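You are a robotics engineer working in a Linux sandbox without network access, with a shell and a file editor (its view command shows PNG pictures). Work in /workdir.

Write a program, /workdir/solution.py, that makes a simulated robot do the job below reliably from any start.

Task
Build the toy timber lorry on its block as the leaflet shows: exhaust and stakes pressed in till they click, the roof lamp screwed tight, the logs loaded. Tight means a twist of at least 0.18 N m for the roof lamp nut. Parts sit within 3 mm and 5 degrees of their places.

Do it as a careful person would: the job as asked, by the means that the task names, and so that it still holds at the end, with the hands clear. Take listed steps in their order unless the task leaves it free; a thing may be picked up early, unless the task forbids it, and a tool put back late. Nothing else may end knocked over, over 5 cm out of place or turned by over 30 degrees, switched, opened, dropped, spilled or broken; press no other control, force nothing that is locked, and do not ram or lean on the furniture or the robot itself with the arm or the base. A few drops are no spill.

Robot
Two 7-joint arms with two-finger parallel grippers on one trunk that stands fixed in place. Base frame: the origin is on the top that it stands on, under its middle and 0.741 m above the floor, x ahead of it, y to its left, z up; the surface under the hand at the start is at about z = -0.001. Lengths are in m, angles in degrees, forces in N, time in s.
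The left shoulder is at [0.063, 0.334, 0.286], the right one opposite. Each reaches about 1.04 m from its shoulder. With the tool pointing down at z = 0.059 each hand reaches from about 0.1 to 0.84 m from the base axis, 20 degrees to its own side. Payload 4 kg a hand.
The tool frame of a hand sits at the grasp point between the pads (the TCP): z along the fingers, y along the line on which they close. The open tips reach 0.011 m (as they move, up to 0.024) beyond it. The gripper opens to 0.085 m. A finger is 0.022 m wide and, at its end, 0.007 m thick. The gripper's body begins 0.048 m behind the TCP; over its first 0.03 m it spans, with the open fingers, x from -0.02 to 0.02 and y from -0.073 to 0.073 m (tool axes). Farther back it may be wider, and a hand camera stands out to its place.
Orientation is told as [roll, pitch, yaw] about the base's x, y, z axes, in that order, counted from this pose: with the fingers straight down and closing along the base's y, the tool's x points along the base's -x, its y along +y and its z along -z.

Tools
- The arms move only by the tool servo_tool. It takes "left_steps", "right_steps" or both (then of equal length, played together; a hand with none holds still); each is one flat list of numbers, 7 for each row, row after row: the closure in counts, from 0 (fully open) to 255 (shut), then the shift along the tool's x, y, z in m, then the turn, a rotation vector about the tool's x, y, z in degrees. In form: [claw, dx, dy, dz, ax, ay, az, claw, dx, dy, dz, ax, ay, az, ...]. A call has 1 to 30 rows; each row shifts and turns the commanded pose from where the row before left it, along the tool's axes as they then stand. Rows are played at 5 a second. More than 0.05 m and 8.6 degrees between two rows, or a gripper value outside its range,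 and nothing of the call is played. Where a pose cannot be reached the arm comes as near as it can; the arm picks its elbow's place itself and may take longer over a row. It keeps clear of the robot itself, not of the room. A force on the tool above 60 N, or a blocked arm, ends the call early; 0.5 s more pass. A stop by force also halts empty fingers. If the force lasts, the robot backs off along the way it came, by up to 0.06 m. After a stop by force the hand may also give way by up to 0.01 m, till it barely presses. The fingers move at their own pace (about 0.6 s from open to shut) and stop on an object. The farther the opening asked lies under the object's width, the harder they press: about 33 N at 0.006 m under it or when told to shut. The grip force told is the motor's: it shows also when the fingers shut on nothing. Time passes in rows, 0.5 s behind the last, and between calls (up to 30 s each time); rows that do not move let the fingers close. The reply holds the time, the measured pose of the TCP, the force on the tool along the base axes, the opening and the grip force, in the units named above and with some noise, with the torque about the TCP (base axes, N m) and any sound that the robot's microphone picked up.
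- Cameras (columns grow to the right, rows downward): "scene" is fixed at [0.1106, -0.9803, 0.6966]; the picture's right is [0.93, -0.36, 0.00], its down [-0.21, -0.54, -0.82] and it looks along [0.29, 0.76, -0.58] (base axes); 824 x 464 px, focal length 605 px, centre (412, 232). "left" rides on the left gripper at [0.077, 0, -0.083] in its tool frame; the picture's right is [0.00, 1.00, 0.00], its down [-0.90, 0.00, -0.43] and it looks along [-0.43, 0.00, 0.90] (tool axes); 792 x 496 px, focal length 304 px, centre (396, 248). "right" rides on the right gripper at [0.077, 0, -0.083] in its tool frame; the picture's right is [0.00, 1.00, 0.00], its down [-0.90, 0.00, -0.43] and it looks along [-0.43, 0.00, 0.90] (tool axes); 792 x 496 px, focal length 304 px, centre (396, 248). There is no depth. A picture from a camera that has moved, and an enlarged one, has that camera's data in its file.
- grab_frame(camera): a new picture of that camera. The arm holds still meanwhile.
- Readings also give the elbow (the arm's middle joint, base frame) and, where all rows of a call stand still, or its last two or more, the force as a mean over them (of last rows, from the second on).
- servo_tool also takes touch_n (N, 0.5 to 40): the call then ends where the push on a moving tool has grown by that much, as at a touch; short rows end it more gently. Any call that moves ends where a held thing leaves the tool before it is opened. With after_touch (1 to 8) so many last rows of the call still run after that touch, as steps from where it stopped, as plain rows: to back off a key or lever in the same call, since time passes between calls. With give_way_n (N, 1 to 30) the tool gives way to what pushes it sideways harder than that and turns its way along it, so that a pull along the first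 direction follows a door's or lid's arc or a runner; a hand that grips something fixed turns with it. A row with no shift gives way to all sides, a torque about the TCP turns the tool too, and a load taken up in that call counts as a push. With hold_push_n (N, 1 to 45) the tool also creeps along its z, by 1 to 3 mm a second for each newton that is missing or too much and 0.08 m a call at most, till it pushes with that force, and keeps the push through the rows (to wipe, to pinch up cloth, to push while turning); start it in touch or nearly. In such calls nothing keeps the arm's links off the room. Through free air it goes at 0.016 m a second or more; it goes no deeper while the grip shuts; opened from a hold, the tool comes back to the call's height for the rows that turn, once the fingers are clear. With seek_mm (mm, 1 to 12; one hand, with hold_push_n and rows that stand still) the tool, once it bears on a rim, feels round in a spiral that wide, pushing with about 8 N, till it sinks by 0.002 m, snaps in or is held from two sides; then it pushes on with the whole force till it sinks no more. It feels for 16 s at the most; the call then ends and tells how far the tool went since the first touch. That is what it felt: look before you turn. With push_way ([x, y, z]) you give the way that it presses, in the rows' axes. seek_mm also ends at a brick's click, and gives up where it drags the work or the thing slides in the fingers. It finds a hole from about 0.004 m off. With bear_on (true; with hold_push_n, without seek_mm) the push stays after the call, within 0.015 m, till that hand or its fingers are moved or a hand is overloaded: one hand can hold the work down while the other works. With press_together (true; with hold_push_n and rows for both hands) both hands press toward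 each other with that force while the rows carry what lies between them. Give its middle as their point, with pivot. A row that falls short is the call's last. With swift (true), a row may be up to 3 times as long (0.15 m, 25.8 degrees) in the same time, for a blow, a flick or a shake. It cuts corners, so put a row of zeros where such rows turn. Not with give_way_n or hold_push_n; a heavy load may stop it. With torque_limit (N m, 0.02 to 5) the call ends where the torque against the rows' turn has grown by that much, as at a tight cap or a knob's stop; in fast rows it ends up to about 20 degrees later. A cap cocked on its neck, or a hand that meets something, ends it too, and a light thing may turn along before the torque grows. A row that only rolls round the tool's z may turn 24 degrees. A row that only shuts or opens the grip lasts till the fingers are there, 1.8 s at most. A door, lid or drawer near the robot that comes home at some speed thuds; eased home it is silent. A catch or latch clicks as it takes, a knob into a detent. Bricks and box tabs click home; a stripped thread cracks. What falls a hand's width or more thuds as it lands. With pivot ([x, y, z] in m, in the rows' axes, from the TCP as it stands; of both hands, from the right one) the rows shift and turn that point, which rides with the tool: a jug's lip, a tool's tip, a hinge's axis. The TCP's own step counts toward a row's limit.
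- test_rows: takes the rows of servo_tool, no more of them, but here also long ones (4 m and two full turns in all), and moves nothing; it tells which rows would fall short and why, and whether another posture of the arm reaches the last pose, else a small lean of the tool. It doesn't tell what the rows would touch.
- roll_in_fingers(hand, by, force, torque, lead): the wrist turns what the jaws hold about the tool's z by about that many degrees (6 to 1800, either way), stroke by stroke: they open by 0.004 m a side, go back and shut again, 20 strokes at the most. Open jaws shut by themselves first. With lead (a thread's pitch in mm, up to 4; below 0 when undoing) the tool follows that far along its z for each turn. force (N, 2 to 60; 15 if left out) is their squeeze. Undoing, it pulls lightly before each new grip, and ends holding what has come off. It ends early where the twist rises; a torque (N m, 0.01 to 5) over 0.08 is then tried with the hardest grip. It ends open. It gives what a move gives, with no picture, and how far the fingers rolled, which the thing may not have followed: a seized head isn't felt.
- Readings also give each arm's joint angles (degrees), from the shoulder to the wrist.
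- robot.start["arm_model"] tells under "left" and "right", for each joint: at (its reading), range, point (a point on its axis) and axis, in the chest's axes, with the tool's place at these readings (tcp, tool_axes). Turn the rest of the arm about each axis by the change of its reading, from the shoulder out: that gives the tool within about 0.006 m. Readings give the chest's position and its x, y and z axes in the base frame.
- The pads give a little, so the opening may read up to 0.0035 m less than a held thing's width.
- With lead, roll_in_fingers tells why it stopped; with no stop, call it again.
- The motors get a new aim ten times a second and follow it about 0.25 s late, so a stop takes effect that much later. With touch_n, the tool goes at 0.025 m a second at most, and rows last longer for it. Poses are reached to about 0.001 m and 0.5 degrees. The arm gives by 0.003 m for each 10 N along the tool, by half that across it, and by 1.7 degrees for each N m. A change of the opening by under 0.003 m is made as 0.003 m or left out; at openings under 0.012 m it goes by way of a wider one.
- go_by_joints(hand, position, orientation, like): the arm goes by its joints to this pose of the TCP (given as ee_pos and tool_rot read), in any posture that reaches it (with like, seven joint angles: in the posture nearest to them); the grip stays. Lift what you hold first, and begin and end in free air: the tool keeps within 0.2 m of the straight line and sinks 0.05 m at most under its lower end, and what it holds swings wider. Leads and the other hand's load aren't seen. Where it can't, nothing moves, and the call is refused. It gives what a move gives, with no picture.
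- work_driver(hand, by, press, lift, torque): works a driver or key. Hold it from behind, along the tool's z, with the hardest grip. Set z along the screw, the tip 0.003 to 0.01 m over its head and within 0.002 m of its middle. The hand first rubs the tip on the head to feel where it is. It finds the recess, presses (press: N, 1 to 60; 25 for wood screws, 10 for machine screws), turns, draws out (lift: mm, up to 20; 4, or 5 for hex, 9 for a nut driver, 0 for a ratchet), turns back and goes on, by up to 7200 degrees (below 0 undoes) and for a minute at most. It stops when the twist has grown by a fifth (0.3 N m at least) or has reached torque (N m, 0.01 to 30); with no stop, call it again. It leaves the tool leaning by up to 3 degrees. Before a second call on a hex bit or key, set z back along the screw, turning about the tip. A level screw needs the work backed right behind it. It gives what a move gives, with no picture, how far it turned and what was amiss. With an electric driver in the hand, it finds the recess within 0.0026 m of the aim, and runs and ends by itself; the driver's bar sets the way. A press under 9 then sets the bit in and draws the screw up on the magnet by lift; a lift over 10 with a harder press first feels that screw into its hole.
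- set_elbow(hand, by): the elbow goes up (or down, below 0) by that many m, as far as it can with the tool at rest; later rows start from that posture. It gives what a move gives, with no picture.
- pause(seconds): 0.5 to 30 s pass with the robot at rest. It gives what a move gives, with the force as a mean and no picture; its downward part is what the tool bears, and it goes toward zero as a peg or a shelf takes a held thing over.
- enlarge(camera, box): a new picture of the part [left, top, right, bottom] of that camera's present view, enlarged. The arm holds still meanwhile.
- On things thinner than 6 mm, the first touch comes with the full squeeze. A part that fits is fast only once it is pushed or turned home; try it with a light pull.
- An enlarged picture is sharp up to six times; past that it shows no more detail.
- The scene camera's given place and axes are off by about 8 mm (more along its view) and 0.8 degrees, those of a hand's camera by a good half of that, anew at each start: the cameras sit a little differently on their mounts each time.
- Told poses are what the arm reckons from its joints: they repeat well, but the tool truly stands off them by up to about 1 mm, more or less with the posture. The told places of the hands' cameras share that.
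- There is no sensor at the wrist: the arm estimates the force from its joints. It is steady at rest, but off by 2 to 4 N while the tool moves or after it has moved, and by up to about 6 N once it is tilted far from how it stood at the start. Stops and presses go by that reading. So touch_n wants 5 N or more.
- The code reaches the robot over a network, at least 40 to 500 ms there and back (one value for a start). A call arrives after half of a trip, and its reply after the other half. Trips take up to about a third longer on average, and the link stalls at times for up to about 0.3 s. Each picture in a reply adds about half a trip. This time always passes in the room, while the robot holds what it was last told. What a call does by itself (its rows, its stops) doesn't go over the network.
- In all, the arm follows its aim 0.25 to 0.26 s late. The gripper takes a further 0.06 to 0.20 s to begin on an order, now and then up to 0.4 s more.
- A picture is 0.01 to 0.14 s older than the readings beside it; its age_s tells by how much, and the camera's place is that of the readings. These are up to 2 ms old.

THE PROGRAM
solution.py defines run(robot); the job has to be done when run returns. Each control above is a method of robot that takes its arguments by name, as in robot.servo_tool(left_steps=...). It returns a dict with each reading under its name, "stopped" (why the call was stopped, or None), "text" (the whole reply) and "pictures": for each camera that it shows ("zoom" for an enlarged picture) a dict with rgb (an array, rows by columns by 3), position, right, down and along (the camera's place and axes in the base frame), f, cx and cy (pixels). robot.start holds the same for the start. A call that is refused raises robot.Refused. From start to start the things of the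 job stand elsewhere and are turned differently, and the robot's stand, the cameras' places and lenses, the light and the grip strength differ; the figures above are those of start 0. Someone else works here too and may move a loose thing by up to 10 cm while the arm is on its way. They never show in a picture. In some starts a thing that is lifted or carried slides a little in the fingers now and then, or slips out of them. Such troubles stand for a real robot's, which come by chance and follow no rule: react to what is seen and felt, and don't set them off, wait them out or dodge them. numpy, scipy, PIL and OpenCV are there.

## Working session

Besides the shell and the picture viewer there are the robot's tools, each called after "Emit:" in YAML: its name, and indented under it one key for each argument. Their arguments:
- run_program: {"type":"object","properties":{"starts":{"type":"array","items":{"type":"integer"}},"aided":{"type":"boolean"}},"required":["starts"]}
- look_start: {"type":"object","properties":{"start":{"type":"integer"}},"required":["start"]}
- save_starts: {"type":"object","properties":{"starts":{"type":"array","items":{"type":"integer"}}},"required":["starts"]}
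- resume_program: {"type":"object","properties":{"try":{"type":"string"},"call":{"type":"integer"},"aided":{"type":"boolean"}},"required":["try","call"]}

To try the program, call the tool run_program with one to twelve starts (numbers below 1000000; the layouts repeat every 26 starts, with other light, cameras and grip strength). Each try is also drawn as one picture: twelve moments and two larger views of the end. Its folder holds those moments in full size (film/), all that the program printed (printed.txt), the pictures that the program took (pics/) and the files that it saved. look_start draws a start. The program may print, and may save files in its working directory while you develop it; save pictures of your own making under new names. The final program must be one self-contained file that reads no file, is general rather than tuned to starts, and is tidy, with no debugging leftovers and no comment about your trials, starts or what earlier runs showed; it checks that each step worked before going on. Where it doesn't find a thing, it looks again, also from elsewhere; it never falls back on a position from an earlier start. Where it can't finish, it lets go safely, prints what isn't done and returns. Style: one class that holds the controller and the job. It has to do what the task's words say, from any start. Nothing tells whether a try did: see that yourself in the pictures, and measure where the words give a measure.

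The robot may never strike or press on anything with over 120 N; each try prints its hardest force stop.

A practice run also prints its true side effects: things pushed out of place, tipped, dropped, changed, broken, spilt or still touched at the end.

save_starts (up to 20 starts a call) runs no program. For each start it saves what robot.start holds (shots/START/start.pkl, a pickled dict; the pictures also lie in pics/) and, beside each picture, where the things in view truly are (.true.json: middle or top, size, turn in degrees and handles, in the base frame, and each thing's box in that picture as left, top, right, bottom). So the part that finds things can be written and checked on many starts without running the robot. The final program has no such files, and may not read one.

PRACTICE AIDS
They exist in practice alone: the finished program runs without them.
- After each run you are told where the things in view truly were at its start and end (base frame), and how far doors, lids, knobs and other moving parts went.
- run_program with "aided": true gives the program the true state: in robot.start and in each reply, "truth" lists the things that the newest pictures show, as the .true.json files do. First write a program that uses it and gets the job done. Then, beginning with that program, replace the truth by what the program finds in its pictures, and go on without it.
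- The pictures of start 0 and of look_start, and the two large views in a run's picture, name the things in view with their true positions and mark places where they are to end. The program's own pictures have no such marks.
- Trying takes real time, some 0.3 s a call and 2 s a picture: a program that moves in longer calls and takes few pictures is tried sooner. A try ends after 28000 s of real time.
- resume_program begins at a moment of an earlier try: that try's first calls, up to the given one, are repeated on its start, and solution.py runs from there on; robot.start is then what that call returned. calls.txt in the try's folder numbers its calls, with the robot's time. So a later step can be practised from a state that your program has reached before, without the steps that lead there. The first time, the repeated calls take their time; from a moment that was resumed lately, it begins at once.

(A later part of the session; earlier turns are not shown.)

```bash
cd /workdir; tail -60 runs/012_start2/log.txt; wc -l dev/src/*
```

```text
right_width: 0.0643
right_grip_force: 0.0
right_joint angles: [-63.6, 7.5, -17.5, 89.1, 2.4, 83.8, 1.0]
right_elbow: [0.079, -0.38, 0.7031]
left joints allow a turn about the tool's z of: [170.0, -300.0]
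chest position: [-0.0001, -0.0001, 0.2859]
chest axes: [[1.0, 0.0, 0.0003], [0.0, 1.0, 0.0], [-0.0003, 0.0, 1.0]]
heard: snap
[295 505s c40]   press 45 (348.5 -2.7 92.1 | 180.0 0.0 -111.5) [-4.8, 6.6, 44.7] clock: 505.1
left_ee_pos: [0.3485, -0.0027, 0.0921]
left_tool_rot: [0.0, 0.0, 68.5]
left_contact_force: [-4.8, 6.6, 44.7]
left_mean force: [-4.18, 5.78, 37.79]
left_ft_torque: [0.46, 0.7, -0.04]
left_width: 0.0131
left_grip_force: 31.2
left_joint angles: [31.5, 36.6, -25.8, 104.3, 21.8, 44.2, 42.7]
left_elbow: [0.2751, 0.2051, 0.6249]
right_ee_pos: [0.3, -0.6, 0.3597]
right_tool_rot: [0.1, 0.0, 135.1]
right_contact_force: [1.3, -0.8, 0.3]
right_mean force: [1.31, -0.86, 0.25]
right_ft_torque: [0.29, 0.45, -0.02]
right_width: 0.0643
right_grip_force: 0.1
right_joint angles: [-63.6, 7.5, -17.5, 89.1, 2.4, 83.8, 1.0]
right_elbow: [0.079, -0.38, 0.7031]
left joints allow a turn about the tool's z of: [170.0, -300.0]
chest position: [-0.0001, -0.0001, 0.2859]
chest axes: [[1.0, 0.0, 0.0005], [0.0, 1.0, 0.0], [-0.0005, 0.0, 1.0]]
[300 511s c40] PLACED exhaust (0.9 -0.4 -1.2 | -0.5 0.3 -0.0) 0.91
[300 511s c40] === STEP ('bonnet', 'deck', (96, 0, 64), 9)
[300 511s c40] plan bonnet right 2.6 grip (-4.5 0.0 30.9 | 180.0 -15.0 0.0) pick (160.6 169.1 26.2 | -179.8 -0.1 -168.3) put (332.2 84.1 98.8 | -179.4 -15.0 88.3) 58
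[307 533s c40] refit bonnet (164.0 169.3 -1.2 | -0.2 -15.4 11.6) share 0.90 colour 0.89 [92, 70, 69, 46] err [ 0.1 -0.3 -0.6] yaw 180 tilt 16
[307 533s c40] plan bonnet right 1.6 grip (4.5 0.0 30.9 | 180.0 15.0 0.0) pick (160.2 168.6 29.8 | 179.9 -0.4 11.6) put (332.4 93.1 98.8 | -179.4 15.0 88.6) 58
[311 542s c40] refit bonnet (164.1 169.3 -1.9 | -0.1 -15.4 11.6) share 0.77 colour 0.83 [114] err [ 0.2 -0.3 -1.3] yaw 180 tilt 16
[311 542s c40] plan bonnet right 1.6 grip (4.5 0.0 30.9 | 180.0 15.0 0.0) pick (160.3 168.6 29.1 | 179.9 -0.4 11.6) put (332.4 93.1 98.8 | -179.4 15.0 88.6) 58
[315 549s c40] gripped bonnet width 44.5 of 43.9 off (0.4 -0.1 -0.2 | -0.1 -0.2 -0.1) 30.7
[320 557s c41] in hand bonnet (0.3 0.0 0.2 | -0.3 -0.5 0.7) 0.61
[320 557s c41] lorry (0.2 0.9 -0.8 | 0.1 0.1 -0.0) 0.86
[320 557s c41] host deck (0.2 -0.1 52.1 | 0.0 -0.1 -0.0) 0.89
[324 562s c41] in hand bonnet (0.1 -0.1 -0.2 | -0.1 0.1 -0.0) 0.61
[324 562s c41] lorry (-0.4 -0.4 -0.7 | -0.1 -0.0 -0.1) 0.85
[324 562s c41] host deck (0.4 -0.1 52.2 | -0.0 -0.2 -0.0) 0.88
[326 565s c41]   over (0.7 -0.0 0.2 | 0.3 0.1 0.3) [0.4, 0.6, 1.8]
[327 568s c41]   down (-0.4 -0.4 0.4 | -0.2 -0.3 0.4) [0.3, -0.9, 4.5] [0.15, 0.21, 0.09]
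[332 573s c41] PLACED bonnet (-0.1 0.4 -0.4 | -0.4 0.1 -0.4) 0.59
[332 573s c41] === STEP ('cab', 'deck', (45.5, 0, 64), 65)
[332 573s c41] Traceback (most recent call last):
  File "solution.py", line 1611, in run
    try: b.build()
         ~~~~~~~^^
  File "solution.py", line 1567, in build
    self.mount(step)
    ~~~~~~~~~~^^^^^^
  File "solution.py", line 1522, in mount
    thing = min((thing for thing in self.of_kind(kind) if not thing.placed),
                key=lambda thing: offset(thing.pose, self.seat(step))[0])
ValueError: min() iterable argument is empty

    8 dev/src/00_head.py
  227 dev/src/10_geom.py
  117 dev/src/20_parts.py
  176 dev/src/30_fit.py
   70 dev/src/40_arm.py
  197 dev/src/50_board.py
   87 dev/src/55_grips.py
  368 dev/src/60_base.py
  326 dev/src/70_job.py
   31 dev/src/90_dev.py
   35 dev/src/explore.py
    7 dev/src/main.py
    4 dev/src/rec.py
 1653 total
```

```bash
cd /workdir; cat dev/src/00_head.py dev/src/10_geom.py dev/src/20_parts.py
```

```text
"""Builds the toy timber lorry on its block."""

from functools import lru_cache
from types import SimpleNamespace

import cv2
import numpy as np
from scipy.spatial.transform import Rotation

MM = 0.001
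X, Y, Z = np.eye(3)


# ---------------------------------------------------------------- poses

def turn(axis, degrees):
    """The pose that turns about a unit axis."""
    return pose_of(Rotation.from_rotvec(np.radians(degrees) * np.asarray(axis, float)).as_matrix())


def shift(x=0.0, y=0.0, z=0.0):
    return pose_of(None, (x, y, z))


def pose_of(rotation=None, place=(0, 0, 0)):
    pose = np.eye(4)
    if rotation is not None:
        pose[:3, :3] = rotation
    pose[:3, 3] = place
    return pose


def inverse(pose):
    return pose_of(pose[:3, :3].T, -pose[:3, :3].T @ pose[:3, 3])


def apply(pose, points):
    return np.asarray(points, float) @ pose[:3, :3].T + pose[:3, 3]


def raised(pose, by):
    return shift(z=by) @ pose


def unit(v):
    return v / np.maximum(np.linalg.norm(v, axis=-1, keepdims=True), 1e-12)


def rotvec(rotation):
    return Rotation.from_matrix(rotation[:3, :3]).as_rotvec()


def angle_between(a, b):
    return float(np.degrees(np.arccos(np.clip(unit(a) @ unit(b), -1, 1))))


def nudged(pose, step):
    """The pose shifted by step[:3] and turned about its own origin by step[3:], in outer axes."""
    return pose_of(Rotation.from_rotvec(step[3:]).as_matrix() @ pose[:3, :3], pose[:3, 3] + step[:3])


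def difference(pose, start):
    """The step that nudges start into pose."""
    return np.r_[pose[:3, 3] - start[:3, 3], rotvec(pose[:3, :3] @ start[:3, :3].T)]


def offset(pose, start):
    """How far apart two poses are: metres and degrees."""
    step = difference(pose, start)
    return np.linalg.norm(step[:3]), np.degrees(np.linalg.norm(step[3:]))


def grid(*ticks):
    """All combinations of the ticks, one to a row."""
    return np.stack(np.meshgrid(*ticks, indexing="ij"), axis=-1).reshape(-1, len(ticks))


# ---------------------------------------------------------------- shapes (drawn in mm, kept in m)

def box(x, y, z, paint, edges=True):
    """A box between the given bounds; a single number stands for a width about zero."""
    bounds = np.array([(-b / 2, b / 2) if np.isscalar(b) else b for b in (x, y, z)], float)
    return dict(kind="box", low=bounds.min(axis=1) * MM, high=bounds.max(axis=1) * MM, paint=paint, edges=edges)


def lathe(profile, paint, at=(0, 0, 0), axis=2, rims=None):
    """A turned body; the profile lists (height, radius), and rims names the corners that show as edges."""
    rims = range(len(profile)) if rims is None else rims
    return dict(kind="lathe", profile=np.array(profile, float) * MM, at=np.array(at, float) * MM, axis=axis,
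                paint=paint, rims=list(rims))


def spot(at, radius, axis=2, paint="hole"):
    """A round mark on a face, such as the mouth of a hole."""
    return lathe([(-0.02, radius), (0.02, radius)], paint, at, axis, rims=[1])


def line(start, end):
    """A straight mark on a face."""
    return dict(kind="line", ends=np.array([start, end], float) * MM)


def axes_about(axis):
    return np.roll(np.eye(3), -axis - 1, axis=0)


def corners(low, high):
    return grid(*zip(low, high))


def make_shape(items, spacing=2.5 * MM, **facts):
    """Compiles boxes and turned bodies into solids for rays and distances, and into samples of their edges."""
    solids, edge, along, bulges = [], [], [], []
    for item in items:
        if item["kind"] == "box":
            solids.append((item["low"], item["high"], np.zeros(3), 1.0, item["paint"]))
            continue
        if item["kind"] == "line":
            start, end = item["ends"]
            count = round(np.linalg.norm(end - start) / spacing)
            edge.append(start + (end - start) * (np.arange(count)[:, None] + 0.5) / count)
            along.append(np.tile(unit(end - start), (count, 1)))
            continue
        u, v, w = axes_about(item["axis"])
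        for (h0, r0), (h1, r1) in zip(item["profile"], item["profile"][1:]):
            if h0 == h1:
                continue
            r = min(r0, r1)
            solids.append((item["at"] + w * min(h0, h1) - (u + v) * r, item["at"] + w * max(h0, h1) + (u + v) * r,
                           u + v, r, item["paint"]))
            count = round(np.hypot(h1 - h0, r1 - r0) / spacing * 1.5 + 0.2)
            for t in (np.arange(count) + 0.5) / max(count, 1):
                bulges.append(np.r_[item["at"] + w * (h0 + t * (h1 - h0)), u, v, w, r0 + t * (r1 - r0),
                                    (r1 - r0) / (h1 - h0)])
        for h, r in item["profile"][item["rims"]]:
            count = max(14, round(2 * np.pi * r / spacing))
            a = np.arange(count)[:, None] * 2 * np.pi / count
            edge.append(item["at"] + w * h + r * (np.cos(a) * u + np.sin(a) * v))
            along.append(np.cos(a) * v - np.sin(a) * u)
    low, high, radial, radius, paint = map(np.array, zip(*solids))
    shape = SimpleNamespace(middle=(low + high) / 2, half=(high - low) / 2, radial=radial, radius=radius, paint=paint,
                            bulges=np.reshape(bulges, (-1, 14)), **facts)
    for item in items:
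        if item["kind"] == "box" and item["edges"]:
            for axis in range(3):
                u, v, w = axes_about(axis)
                half, middle = (item["high"] - item["low"]) / 2, (item["high"] + item["low"]) / 2
                count = round(2 * half[axis] / spacing)
                row = middle + w * half * ((np.arange(count)[:, None] + 0.5) / max(count, 1) * 2 - 1)
                for corner in (u + v, u - v, v - u, -u - v):
                    points = row + corner * half
                    filled = sum(distance(shape, points + 0.1 * MM * side) < 0 for side in (u + v, u - v, v - u, -u - v))
                    edge.append(points[filled % 2 == 1])
                    along.append(np.tile(w, (len(edge[-1]), 1)))
    shape.edge = np.vstack(edge) if edge else np.zeros((0, 3))
    shape.along = np.vstack(along) if edge else np.zeros((0, 3))
    return with_bounds(shape)


def with_bounds(shape):
    shape.low, shape.high = (shape.middle - shape.half).min(axis=0), (shape.middle + shape.half).max(axis=0)
    shape.box, shape.centre = corners(shape.low, shape.high), (shape.low + shape.high) / 2
    shape.size = np.linalg.norm(shape.high - shape.low) / 2
    shape.heart = np.average(shape.middle, axis=0, weights=shape.half.prod(axis=1))
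    return shape


def distance(shape, points):
    """Signed distance from points, in the shape's own axes, to the shape."""
    apart = np.abs(points[:, None] - shape.middle)
    flat = np.where(shape.radial > 0, -1.0, apart - shape.half)
    ring = np.sqrt((apart ** 2 * shape.radial).sum(axis=2)) - shape.radius
    outside = np.sqrt((np.maximum(flat, 0) ** 2).sum(axis=2) + np.maximum(ring, 0) ** 2)
    return (outside + np.minimum(np.maximum(flat.max(axis=2), ring), 0)).min(axis=1)


def clearance(points, radii, bodies, far=0.03):
    """The least gap between balls and (shape, pose) bodies; gaps beyond far all count as far."""
    least = far
    for shape, pose in bodies:
        own = apply(inverse(pose), points)
        close = np.maximum(shape.low - own, own - shape.high).max(axis=1) - radii < least
        if close.any():
            least = min(least, (distance(shape, own[close]) - radii[close]).min())
    return least


def cast(shape, eye, rays, grow=0.0):
    """Where rays from the eye first meet the shape, as multiples of their length, and in which solid."""
    apart = eye - shape.middle
    half = np.maximum(shape.half + grow, 0)
    scale = 1 / np.where(np.abs(rays) < 1e-9, 1e-9, rays)[:, None]
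    mid, wide = -apart * scale, half * np.abs(scale)
    near, far = (mid - wide).max(axis=2), (mid + wide).min(axis=2)
    a = rays ** 2 @ shape.radial.T + 1e-12
    b = rays @ (shape.radial * apart).T
    root = b * b - a * ((shape.radial * apart ** 2).sum(axis=1) - (shape.radius + grow) ** 2)
    wide = np.sqrt(np.maximum(root, 0))
    near, far = np.maximum(near, (-b - wide) / a), np.minimum(far, (wide - b) / a)
    near[(near >= far) | (far < 0)] = np.inf
    return near.min(axis=1), near.argmin(axis=1)


def top_of(bodies, spots):
    """The height of the highest body over each spot."""
    eye, top = 100 * Z, np.full(len(spots), -np.inf)
    for shape, pose in bodies:
        box = apply(pose, shape.box)[:, :2]
        near = np.flatnonzero(((spots[:, :2] >= box.min(axis=0)) & (spots[:, :2] <= box.max(axis=0))).all(axis=1))
        rays = spots[near] * (1, 1, 0) - eye
        top[near] = np.maximum(top[near], eye[2] * (1 - cast(shape, apply(inverse(pose), eye), rays @ pose[:3, :3])[0]))
    return top


def evenly(count, most):
    return np.linspace(0, count - 1, min(most, count)).astype(int)


def outline(shape, eye, most=2000):
    """The edge samples that an eye, given in the shape's own axes, can see, with their directions."""
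    centre, u, v, w, radius, slope = np.split(shape.bulges, [3, 6, 9, 12, 13], axis=1)
    eu, ev, ew = (((eye - centre) * axis).sum(axis=1, keepdims=True) for axis in (u, v, w))
    cosine = (radius + slope * ew) / np.maximum(np.hypot(eu, ev), 1e-9)
    grazed = np.abs(cosine[:, 0]) < 0.98
    points, along = [shape.edge], [shape.along]
    for side in (-1, 1):
        a = np.arctan2(ev, eu) + side * np.arccos(np.clip(cosine, -1, 1))
        out = np.cos(a) * u + np.sin(a) * v
        point = centre + radius * out
        points.append(point[grazed])
        along.append(unit(np.cross(out - slope * w, point - eye))[grazed])
    points, along = np.vstack(points), np.vstack(along)
    points, along = points[evenly(len(points), most)], along[evenly(len(points), most)]
    seen = cast(shape, eye, points - eye, -0.1 * MM)[0] > 1
    return points[seen], along[seen]


# ---------------------------------------------------------------- the kit (x to the cab, z up, origin under the middle)

def peg(x, foot, height, paint, radius=3.9, chamfer=1.5):
    profile = [(foot, radius), (foot + height - chamfer, radius), (foot + height, radius - chamfer)]
    return lathe(profile, paint, (x, 0, 0), rims=[0, 2])


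def wheel(side):
    tyre = [(31.2, 21), (32.9, 23), (42.8, 23), (44.5, 21)]
    return [lathe([(side * h, r) for h, r in profile], paint, axis=1, rims=rims) for profile, paint, rims in
            (([(21, 6.5), (31.2, 6.5)], "wood", [0, 1]), (tyre, "tyre", [0, 3]), ([(44.5, 7.2), (45.7, 7)], "wood", [1]))]


STAKE_HOLES = [(-20, -23), (-20, 23), (-94, -23), (-94, 23)]
DECK_HOLES = [(50, 0, 4.3), (-56, 0, 4.15), (9, -19, 4.45)] + [(x, y, 3.4) for x, y in STAKE_HOLES]

SHAPES = {
    "block": make_shape([box(249.8, 109.4, (0, 14), "grey"), box(220, 37.4, (14, 30), "grey"),
                         peg(100, 30, 9, "steel"), peg(-5, 30, 9, "steel")]),
    "underframe": make_shape([box(224, 40, (0, 11), "wood")]
                             + [box(x, 40, (11, 22), "wood") for x in ((-112, -86.4), (-77.6, -34.4), (-25.6, 67.6), (76.4, 112))]
                             + [peg(-56, 22, 10, "wood"), peg(50, 22, 77, "steel", 4, 1),
                                spot((100, 0, 0), 4.2), spot((-5, 0, 0), 4.2)]),
    "wheel set": make_shape([lathe([(-21, 4), (21, 4)], "cream", axis=1, rims=[])] + wheel(1) + wheel(-1)),
    "deck": make_shape([box(240, 58, (0, 12), "cream")] + [peg(x, 12, 9, "wood") for x in (106, 86, 30)]
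                       + [spot((x, y, z), r) for x, y, r in DECK_HOLES for z in (0, 12)]),
    "exhaust": make_shape([lathe([(0, 3), (1.2, 4.2), (10, 4.2), (10, 6), (18.8, 6), (18.8, 7), (54, 7), (56, 4.5), (76, 4.5)],
                                 "black", rims=[0, 3, 5, 6, 8])]),
    "bonnet": make_shape([box(43.9, 43.9, (0, 27.8), "red"), box((21.9, 22.9), 26, (4.5, 23), "steel")]
                         + [lathe([(21.9, 3.5), (23.5, 3.2)], "yellow", (0, y, 16.5), 0, [0]) for y in (-17.6, 17.6)]
                         + [spot((x, 0, 0), 4.2) for x in (-10, 10)]),
    "cab": make_shape([box((-26.5, 25.4), 56, (0, 46), "red"), box(53.3, 57.2, (46, 54), "cream"),
                       box((-6.5, 19.7), 56.4, (25.6, 43), "glass"), box((24.4, 25.7), 46, (30.4, 43), "glass"),
                       spot((4.5, 0, 54), 4.35), spot((4.5, 0, 0), 4.35), spot((-15.5, 0, 0), 4.2)]),
    "nut": make_shape([lathe([(0, 15), (13.6, 15), (20.5, 13.5), (23, 8), (24, 2)], "orange", rims=[0]),
                       spot((0, 0, 0), 4.3)]),
    "stake": make_shape([lathe([(0, 2.2), (1, 3.2), (10, 3.2), (10, 6), (48, 6), (50, 4.5)], "yellow", rims=[0, 3, 5])]),
    "log": make_shape([lathe([(-55, 8.15), (55, 8.15)], "bark", axis=0)]),
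}

COUNTS = {"block": 1, "deck": 1, "underframe": 1, "cab": 1, "bonnet": 1, "wheel set": 3, "log": 3, "nut": 1, "stake": 4, "exhaust": 1}
SPINS = {"wheel set": Y, "log": X, "exhaust": Z, "nut": Z, "stake": Z}
FACES = [np.eye(4), turn(X, 180), turn(X, 90), turn(X, -90), turn(Y, 90), turn(Y, -90)]
RESTS = {"block": [0], "deck": [0, 1, 2, 3], "underframe": [0, 2, 3], "cab": range(6), "bonnet": range(6), "wheel set": [0, 2],
         "log": [0], "nut": [0, 1, 4], "stake": [0, 4], "exhaust": [0, 4]}

# Brightness, redness and yellowness beside the board's green (in natural logarithms), and how much they vary.
PAINTS = {"grey": ((0.2, 0.17, 0.03), (0.3, 0.04, 0.04)), "red": ((-0.15, 0.8, 0.5), (0.5, 0.2, 0.28)),
          "cream": ((0.72, 0.13, 0.0), (0.2, 0.05, 0.1)), "black": ((-0.8, 0.14, 0.01), (0.45, 0.05, 0.06)),
          "bark": ((0.12, 0.34, 0.25), (0.22, 0.04, 0.09)), "orange": ((0.22, 0.48, 0.85), (0.25, 0.18, 0.3)),
          "yellow": ((0.05, 0.28, 1.05), (0.35, 0.1, 0.5)), "wood": ((0.3, 0.39, 0.42), (0.2, 0.05, 0.1)),
          "tyre": ((-0.3, 0.43, 0.35), (0.25, 0.05, 0.13))}
HUES = np.array([[1 / 3, 1, 0.5], [1 / 3, -1, 0.5], [1 / 3, 0, -1]])


def finger_reach(width):
    """How far the fingertips stand beyond the TCP at this opening."""
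    return np.sqrt((57.15 * MM) ** 2 - (width / 2 - 5.1 * MM) ** 2) - 32.1 * MM


def pads_shape(width):
    """The edges of the two finger pads as the hand's camera sees them."""
    gap, tip = width / 2 / MM, finger_reach(width) / MM
    root, items = tip - 37.4, []
    for side in (-1, 1):
        lines = [((10.94, y, root), (10.94, y, tip - 4)) for y in (0, 1.55, 6.6)]
        lines += [((9.94, 0.5, tip - 1), (9.94, 6, tip - 1)), ((10.94, 1.8, root), (10.94, 6.2, root)),
                  ((-7, 0, tip), (7, 0, tip)), ((-10.94, 0, root + 3), (-10.94, 0, tip - 4))]
        items.append(box(21, (side * (gap + 0.3), side * (gap + 6)), (root + 0.3, tip - 1.5), "black", False))
        items += [line(*[(x, side * (gap + y), z) for x, y, z in ends]) for ends in lines]
    return make_shape(items, 0.6 * MM)


def hand_boxes(width):
    """The gripper with its camera, as boxes in the tool's axes (mm), each with the spacing of its test points."""
    gap, tip = width / 2 / MM, finger_reach(width) / MM
    boxes = [((38, 100), (-15, 15), (-125, -80), 12), ((-56, -30), (-17, 17), (-125, -82), 12),
             ((-46, 78), (-46, 46), (-215, -134), 24), ((-38, 38), (-40, 40), (-134, -98), 16),
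             ((-20, 20), (-56 - 0.45 * gap, 56 + 0.45 * gap), (-98, -48), 10)]
    for side in (-1, 1):
        boxes += [((-11, 11), (side * gap, side * (gap + 6.6)), (tip - 38, tip), 4),
                  ((-7.5, 7.5), (side * (gap + 9), side * (gap + 13)), (tip - 38, tip - 6), 4),
                  ((-17, 17), (side * gap, side * (gap + 36)), (-56, tip - 38), 8)]
    return boxes


@lru_cache
def hand_model(millimetres):
    """The gripper at an opening: the shape that its camera sees, and test points on its skin with the radius that each stands for."""
    boxes = hand_boxes(millimetres * MM)
    points, radii = [], []
    for *bounds, spacing in boxes:
        radius = 0.3 * (spacing - 4)
        ticks = [np.linspace(min(b) + radius, max(b) - radius, round(np.ptp(b) / spacing) + 1) for b in bounds]
        skin = np.ones([len(t) for t in ticks], bool)
        skin[1:-1, 1:-1, 1:-1] = False
        points.append(np.stack(np.meshgrid(*ticks, indexing="ij"), axis=-1)[skin])
        radii.append(np.full(skin.sum(), radius))
    return make_shape([box(*b[:3], "black", False) for b in boxes[4:]], points=np.vstack(points) * MM,
                      radii=np.concatenate(radii) * MM)


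# ---------------------------------------------------------------- the surroundings (the board's origin is on its top)

BOARD_SIZE = np.array([0.835, 0.324])
BOARD_THICKNESS = 10 * MM
BOARD = make_shape([box(*BOARD_SIZE / MM, (-10, 0), "mat"), box((175.5, 327.5), (-105, -85), (0, 12), "black"),
                    box((-311.5, -289.5), (110.5, 132.5), (0, 12), "black")]
                   + [box((x - 2.3, x + 2.3), (-141.5, -49.5), (0, 2.5), "black") for x in (-365, -329, -286.5, -250.5, -208, -172)]
                   + [box((x - 4, x + 4), (y - 2, y + 2), (0, 2.5), "black", False)
                      for x in (210, 290) for y in (100, 81, 45, 26, -10.5, -29.5)], 6 * MM)
TABLE = make_shape([box(4000, 4000, (-100, 0), "table", False)])
LEAFLET = make_shape([box(420, (0, 303), (-2, 0), "paper")], 6 * MM)
STAND = make_shape([lathe([(-20, 55), (90, 55), (90, 35), (900, 35)], "black", (-10, 0, 0), rims=[])]
                   + [lathe([(-20, 62), (12, 62), (12, 48), (340, 48)], "grey", (62, y, 0), rims=[]) for y in (-333, 333)], 1)
```

```bash
cd /workdir; cat dev/src/30_fit.py dev/src/40_arm.py
```

```text
# ---------------------------------------------------------------- fitting shapes to pictures

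def camera_of(picture):
    return pose_of(Rotation.from_matrix(np.c_[picture["right"], picture["down"], picture["along"]]).as_matrix(),
                   picture["position"])


def make_view(picture, camera, covers=()):
    """A picture with its camera's pose, its gradients and the (shape, pose) pairs that cover part of it."""
    rgb = np.asarray(picture["rgb"], np.float32)
    soft = cv2.GaussianBlur(rgb, (0, 0), 0.8)
    level = cv2.GaussianBlur(rgb, (0, 0), 2.5).mean(axis=2) + 40
    slopes = [cv2.Sobel(soft, cv2.CV_32F, dx, 1 - dx, scale=1 / 8) for dx in (1, 0)]
    grain = 1.5 * np.median(np.linalg.norm(slopes[0][::3, ::3], axis=2) / level[::3, ::3])
    return SimpleNamespace(rgb=soft, slopes=slopes, level=level, grain=max(grain, 0.003), camera=camera,
                           f=float(picture["f"]), middle=np.array([picture["cx"], picture["cy"]], float) - 0.5,
                           limit=np.array(rgb.shape[1::-1]) - 1, covers=list(covers), gaps=None)


def project(view, points):
    """Pixels and depths of points."""
    local = (points - view.camera[:3, 3]) @ view.camera[:3, :3]
    depth = np.maximum(local[..., 2], 1e-4)
    return local[..., :2] / depth[..., None] * view.f + view.middle, depth


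def rays_through(view, pixels):
    flat = (np.asarray(pixels, float) - view.middle) / view.f
    return np.concatenate([flat, np.ones_like(flat[..., :1])], axis=-1) @ view.camera[:3, :3].T


def on_level(view, pixels, height):
    """The points at a given height that the pixels show."""
    rays = rays_through(view, pixels)
    return view.camera[:3, 3] + rays * ((height - view.camera[2, 3]) / np.minimum(rays[..., 2:], -1e-3))


def sample(image, pixels):
    pixels = pixels.astype(np.float32)
    return cv2.remap(image, pixels[..., 0], pixels[..., 1], cv2.INTER_LINEAR, borderMode=cv2.BORDER_CONSTANT)


def colours_at(view, points):
    column, row = np.clip(np.round(project(view, points)[0]), 0, view.limit).astype(int).T
    return view.rgb[row, column].swapaxes(0, -2)


def in_sight(view, points, others=()):
    """Which points lie in the picture and behind nothing that is known."""
    pixels, depth = project(view, points)
    seen = (depth > 0.02) & (pixels > 2).all(axis=1) & (pixels < view.limit - 2).all(axis=1)
    eye = view.camera[:3, 3]
    for shape, pose in view.covers + list(others):
        index = np.flatnonzero(seen)
        rays = points[index] - eye
        centre = apply(pose, shape.centre) - eye
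        close = np.linalg.norm(np.cross(unit(rays), centre), axis=1) < shape.size
        if close.any():
            hit = cast(shape, apply(inverse(pose), eye), rays[close] @ pose[:3, :3], -0.1 * MM)[0]
            seen[index[close][hit < 1]] = False
    return seen


def edge_samples(view, shape, pose, others=(), most=500):
    """The visible edge samples of a shape: own points, pixels, normals in the picture and metres per pixel."""
    own, along = outline(shape, apply(inverse(pose), view.camera[:3, 3]), 4 * most)
    keep = np.flatnonzero(in_sight(view, apply(pose, own), others))
    keep = keep[evenly(len(keep), most)]
    own, along = own[keep], along[keep]
    pixels, depth = project(view, apply(pose, own))
    tangent = project(view, apply(pose, own + along * 0.1 * MM))[0] - pixels
    keep = np.linalg.norm(tangent, axis=1) * depth / view.f > 0.025 * MM
    return own[keep], pixels[keep], unit(tangent[keep])[:, ::-1] * (1, -1), depth[keep] / view.f


def edges_across(view, pixels, normals, span):
    """The picture's edges along each normal: their offsets in pixels and their strengths from 0 to 1."""
    steps = np.arange(-span - 1, span + 2)
    tangents = normals[:, ::-1] * (1, -1)
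    grid = pixels[:, None] + steps[:, None] * normals[:, None]
    gx, gy = (sum(sample(slope, grid + side * tangents[:, None]) for side in (-2, 0, 2)) / 3 for slope in view.slopes)
    nx, ny = normals.T[:, :, None, None].astype(np.float32)
    across, aside = np.linalg.norm(gx * nx + gy * ny, axis=2), np.linalg.norm(gx * ny - gy * nx, axis=2)
    before, here, after = across[:, :-2], across[:, 1:-1], across[:, 2:]
    contrast = np.maximum(across - 1.5 * aside, 0)[:, 1:-1] / (sample(view.level, grid)[:, 1:-1] + 1e-3)
    contrast = np.maximum(contrast - view.grain, 0)
    strength = contrast / (contrast + 0.02) * ((here > before) & (here >= after))
    places = steps[1:-1] + np.clip((after - before) / (2 * (2 * here - before - after) + 1e-6), -0.5, 0.5)
    best = np.argsort(-strength, axis=1)[:, :5]
    return np.take_along_axis(places, best, axis=1), np.take_along_axis(strength, best, axis=1)


def pull_of_edges(view, found, pose, blur):
    """How the picture's edges pull on the samples: points, directions, distances, weights and agreement."""
    own, pixels, normals, scale, offsets, strengths = found
    points = apply(pose, own)
    now, depth = project(view, points)
    gaps = (offsets - ((now - pixels) * normals).sum(axis=1, keepdims=True)) * scale[:, None]
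    width = np.maximum(blur, 0.8 * scale)
    votes = strengths * np.exp(-0.5 * (gaps / width[:, None]) ** 2)
    total = votes.sum(axis=1)
    gap = (votes ** 2 * gaps).sum(axis=1) / ((votes ** 2).sum(axis=1) + 1e-12)
    way = np.c_[normals, -(normals * (now - view.middle)).sum(axis=1) / view.f] @ view.camera[:3, :3].T
    return points, way, gap, total / (total + 0.3) / width ** 2, votes.max(axis=1)


def gather_edges(view, shape, pose, reach, others=()):
    own, pixels, normals, scale = edge_samples(view, shape, pose, others)
    if len(own) < 4:
        return None
    span = int(np.clip(reach / np.median(scale), 3, 70))
    return (own, pixels, normals, scale) + edges_across(view, pixels, normals, span)


def fit(shape, pose, views, spread, others=(), reach=4 * MM, axes=None, anchor=None):
    """Fits a shape's pose to the edges in the views; tells what share of its edges agree, and how many more than half.

    spread is how far the pose may differ from the anchor: three shifts (m) and three turns (degrees) in the given axes.
    """
    anchor = pose if anchor is None else anchor
    basis = np.kron(np.eye(2), np.eye(3) if axes is None else axes[:3, :3])
    prior = basis @ np.diag(np.r_[spread[:3], np.radians(spread[3:])] ** -2.0) @ basis.T
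    size = 6 + 3 * len(views)
    slack = np.zeros((len(views), 3))
    slack_prior = np.repeat([(0.5 * MM) ** -2] * (len(views) - 1) + [(0.05 * MM) ** -2], 3)
    agreement = [np.zeros(1)]
    while reach > 0.45 * MM:
        found = [gather_edges(view, shape, shift(*s) @ pose, reach, others) for view, s in zip(views, slack)]
        for blur in reach * np.array([0.5, 0.4, 0.3, 0.25]):
            matrix, vector, agreement = np.zeros((size, size)), np.zeros(size), [np.zeros(1)]
            matrix[:6, :6], vector[:6] = prior, -prior @ difference(pose, anchor)
            matrix[6:, 6:], vector[6:] = np.diag(slack_prior), -slack_prior * slack.ravel()
            for i, view in enumerate(views):
                if found[i] is not None:
                    points, way, gap, weight, votes = pull_of_edges(view, found[i], shift(*slack[i]) @ pose, blur)
                    rows = np.zeros((len(gap), size))
                    rows[:, :3] = rows[:, 6 + 3 * i:9 + 3 * i] = way
                    rows[:, 3:6] = np.cross(points - pose[:3, 3], way)
                    matrix += rows.T @ (rows * weight[:, None])
                    vector += rows.T @ (weight * gap)
                    agreement.append(pull_of_edges(view, found[i], shift(*slack[i]) @ pose, 0.3 * MM)[4])
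            step = np.linalg.solve(matrix, vector)
            pose, slack = nudged(pose, step[:6]), slack + step[6:].reshape(-1, 3)
        reach /= 2
    agreement = np.minimum(2 * np.concatenate(agreement), 1)
    return SimpleNamespace(pose=pose, share=agreement.sum() / max(len(agreement), 20), support=(agreement - 0.5).sum())


def edge_gaps(view):
    """For each of eight directions of the normal, every pixel's distance to the nearest edge of that direction."""
    if view.gaps is None:
        gx, gy = view.slopes
        xx, xy, yy = (cv2.GaussianBlur((a * b).sum(axis=2), (0, 0), 0.7) for a, b in ((gx, gx), (gx, gy), (gy, gy)))
        way = np.arctan2(2 * xy, xx - yy) / 2
        contrast = np.sqrt(np.hypot(xx - yy, 2 * xy)) / view.level * 1e4
        least = (view.grain + 0.006) * 1e4
        edges = cv2.Canny((contrast * np.cos(way)).astype(np.int16), (contrast * np.sin(way)).astype(np.int16),
                          least, 2 * least, L2gradient=True) > 0
        aligned = [edges & (np.abs(np.cos(way - k * np.pi / 8)) > 0.94) for k in range(8)]
        view.gaps = np.stack([cv2.distanceTransform(np.uint8(~a), cv2.DIST_L2, 3).clip(0, 60) for a in aligned])
        view.gaps = np.uint8(view.gaps * 4)
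    return view.gaps


def match(shape, pose, shifts, views, slack, others=(), most=80):
    """For each shift of the pose, the share of the shape's edges that lie within the slack of an edge in the views."""
    total, count = np.zeros(len(shifts)), 0
    for view in views:
        own, _, normals, scale = edge_samples(view, shape, pose, others, most)
        way = np.round(np.arctan2(normals[:, 1], normals[:, 0]) * 8 / np.pi).astype(int) % 8
        pixels = np.clip(np.round(project(view, apply(pose, own) + shifts[:, None])[0]), 0, view.limit).astype(int)
        gaps = edge_gaps(view)[way, pixels[..., 1], pixels[..., 0]] * (scale / 4)
        total, count = total + np.maximum(1 - (gaps / (slack + scale)) ** 2, 0).sum(axis=1), count + len(own)
    return total / max(count, most / 4)


# ---------------------------------------------------------------- the arms' geometry

DOWN = np.diag([-1.0, 1.0, -1.0, 1.0])
JOINT_LIMITS = np.array([168, 120, 170, 141, 160, 111, 169])


def tool_pose(place, yaw=0.0, pitch=0.0, roll=0.0):
    """The tool's pose from its place and the angles that the robot tells."""
    return pose_of(Rotation.from_euler("xyz", (roll, pitch, yaw), degrees=True).as_matrix(), place) @ DOWN


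def backed(tool, by):
    """The tool drawn back as nearly upward as it can go without sweeping the pads across what lies between them."""
    return shift(*by * unit(Z - tool[:3, 1] * tool[2, 1])) @ tool


def make_arm(model, chest):
    """The arm's joint axes, joint points and tool pose with all joints at zero."""
    axes, points = unit(np.array(model["axis"], float)), np.array(model["point"], float) + chest
    tool = pose_of(Rotation.from_matrix(np.array(model["tool_axes"]).T).as_matrix(), np.add(model["tcp"], chest))
    for i, angle in enumerate(model["at"]):
        back = shift(*points[i]) @ turn(axes[i], -angle) @ shift(*-points[i])
        axes[i:], points[i:], tool = axes[i:] @ back[:3, :3].T, apply(back, points[i:]), back @ tool
    return SimpleNamespace(axes=axes, points=points, tool=tool)


def forward(arm, joints):
    """The tool's pose at these joint angles."""
    pose = np.eye(4)
    for axis, point, angle in zip(arm.axes, arm.points, joints):
        pose = pose @ shift(*point) @ turn(axis, angle) @ shift(*-point)
    return pose @ arm.tool


def elbow_and_wrist(arm, tool):
    """Where the raised elbow and the wrist are for a tool pose."""
    shoulder = np.r_[arm.points[0, :2], arm.points[1, 2]]
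    upper, fore = np.diff(arm.points[[1, 3, 5], 2])
    wrist = apply(tool, Z * (arm.points[5, 2] - arm.tool[2, 3]))
    way, apart = unit(wrist - shoulder), np.linalg.norm(wrist - shoulder)
    along = (apart ** 2 + upper ** 2 - fore ** 2) / (2 * apart)
    return shoulder + way * along + unit(Z - way * way[2]) * np.sqrt(max(upper ** 2 - along ** 2, 0)), wrist


def posture(arm, tools):
    """Joint angles, with the elbow up, for tool poses, and by how many degrees they stay within the joints' range."""
    tools = np.asarray(tools)
    shoulder, elbow, wrist = arm.points[[1, 3, 5]]
    upper, fore, aside = elbow[2] - shoulder[2], wrist[2] - elbow[2], wrist[1] - arm.points[0, 1]
    sense = np.sign(arm.axes.sum(axis=1))
    to_wrist = tools[..., :3, 3] - tools[..., :3, 2] * (arm.tool[2, 3] - wrist[2]) - (*arm.points[0, :2], shoulder[2])
    out = np.sqrt(np.maximum((to_wrist[..., :2] ** 2).sum(axis=-1) - aside ** 2, 1e-6))
    swing = np.arctan2(to_wrist[..., 1], to_wrist[..., 0]) - np.arctan2(aside, out)
    cosine = (out ** 2 + to_wrist[..., 2] ** 2 - upper ** 2 - fore ** 2) / (2 * upper * fore)
    bend = np.arccos(np.clip(cosine, -1, 1))
    lean = np.arctan2(out, to_wrist[..., 2]) - np.arctan2(fore * np.sin(bend), upper + fore * np.cos(bend))
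    forearm = Rotation.from_euler("ZY", np.stack([swing, lean + bend], axis=-1).reshape(-1, 2)).as_matrix()
    rest = forearm.reshape(tools[..., :3, :3].shape).swapaxes(-1, -2) @ tools[..., :3, :3] @ arm.tool[:3, :3].T
    joints = np.degrees(np.stack([swing, lean, 0 * lean, bend, np.arctan2(rest[..., 1, 2], rest[..., 0, 2]),
                                  np.arccos(np.clip(rest[..., 2, 2], -1, 1)),
                                  np.arctan2(rest[..., 2, 1], -rest[..., 2, 0])], axis=-1)) * sense
    margin = (JOINT_LIMITS - np.abs(joints)).min(axis=-1)
    return joints, np.minimum(margin, np.minimum(np.degrees(bend) - 18, np.abs(joints[..., 5]) - 14))


def strain(joints, margin):
    """A cost for postures near the joints' ends or folded up over the shoulder."""
    return np.maximum(25 - margin, 0) / 12 + np.maximum(-5 - joints[..., 1], 0) / 20
```

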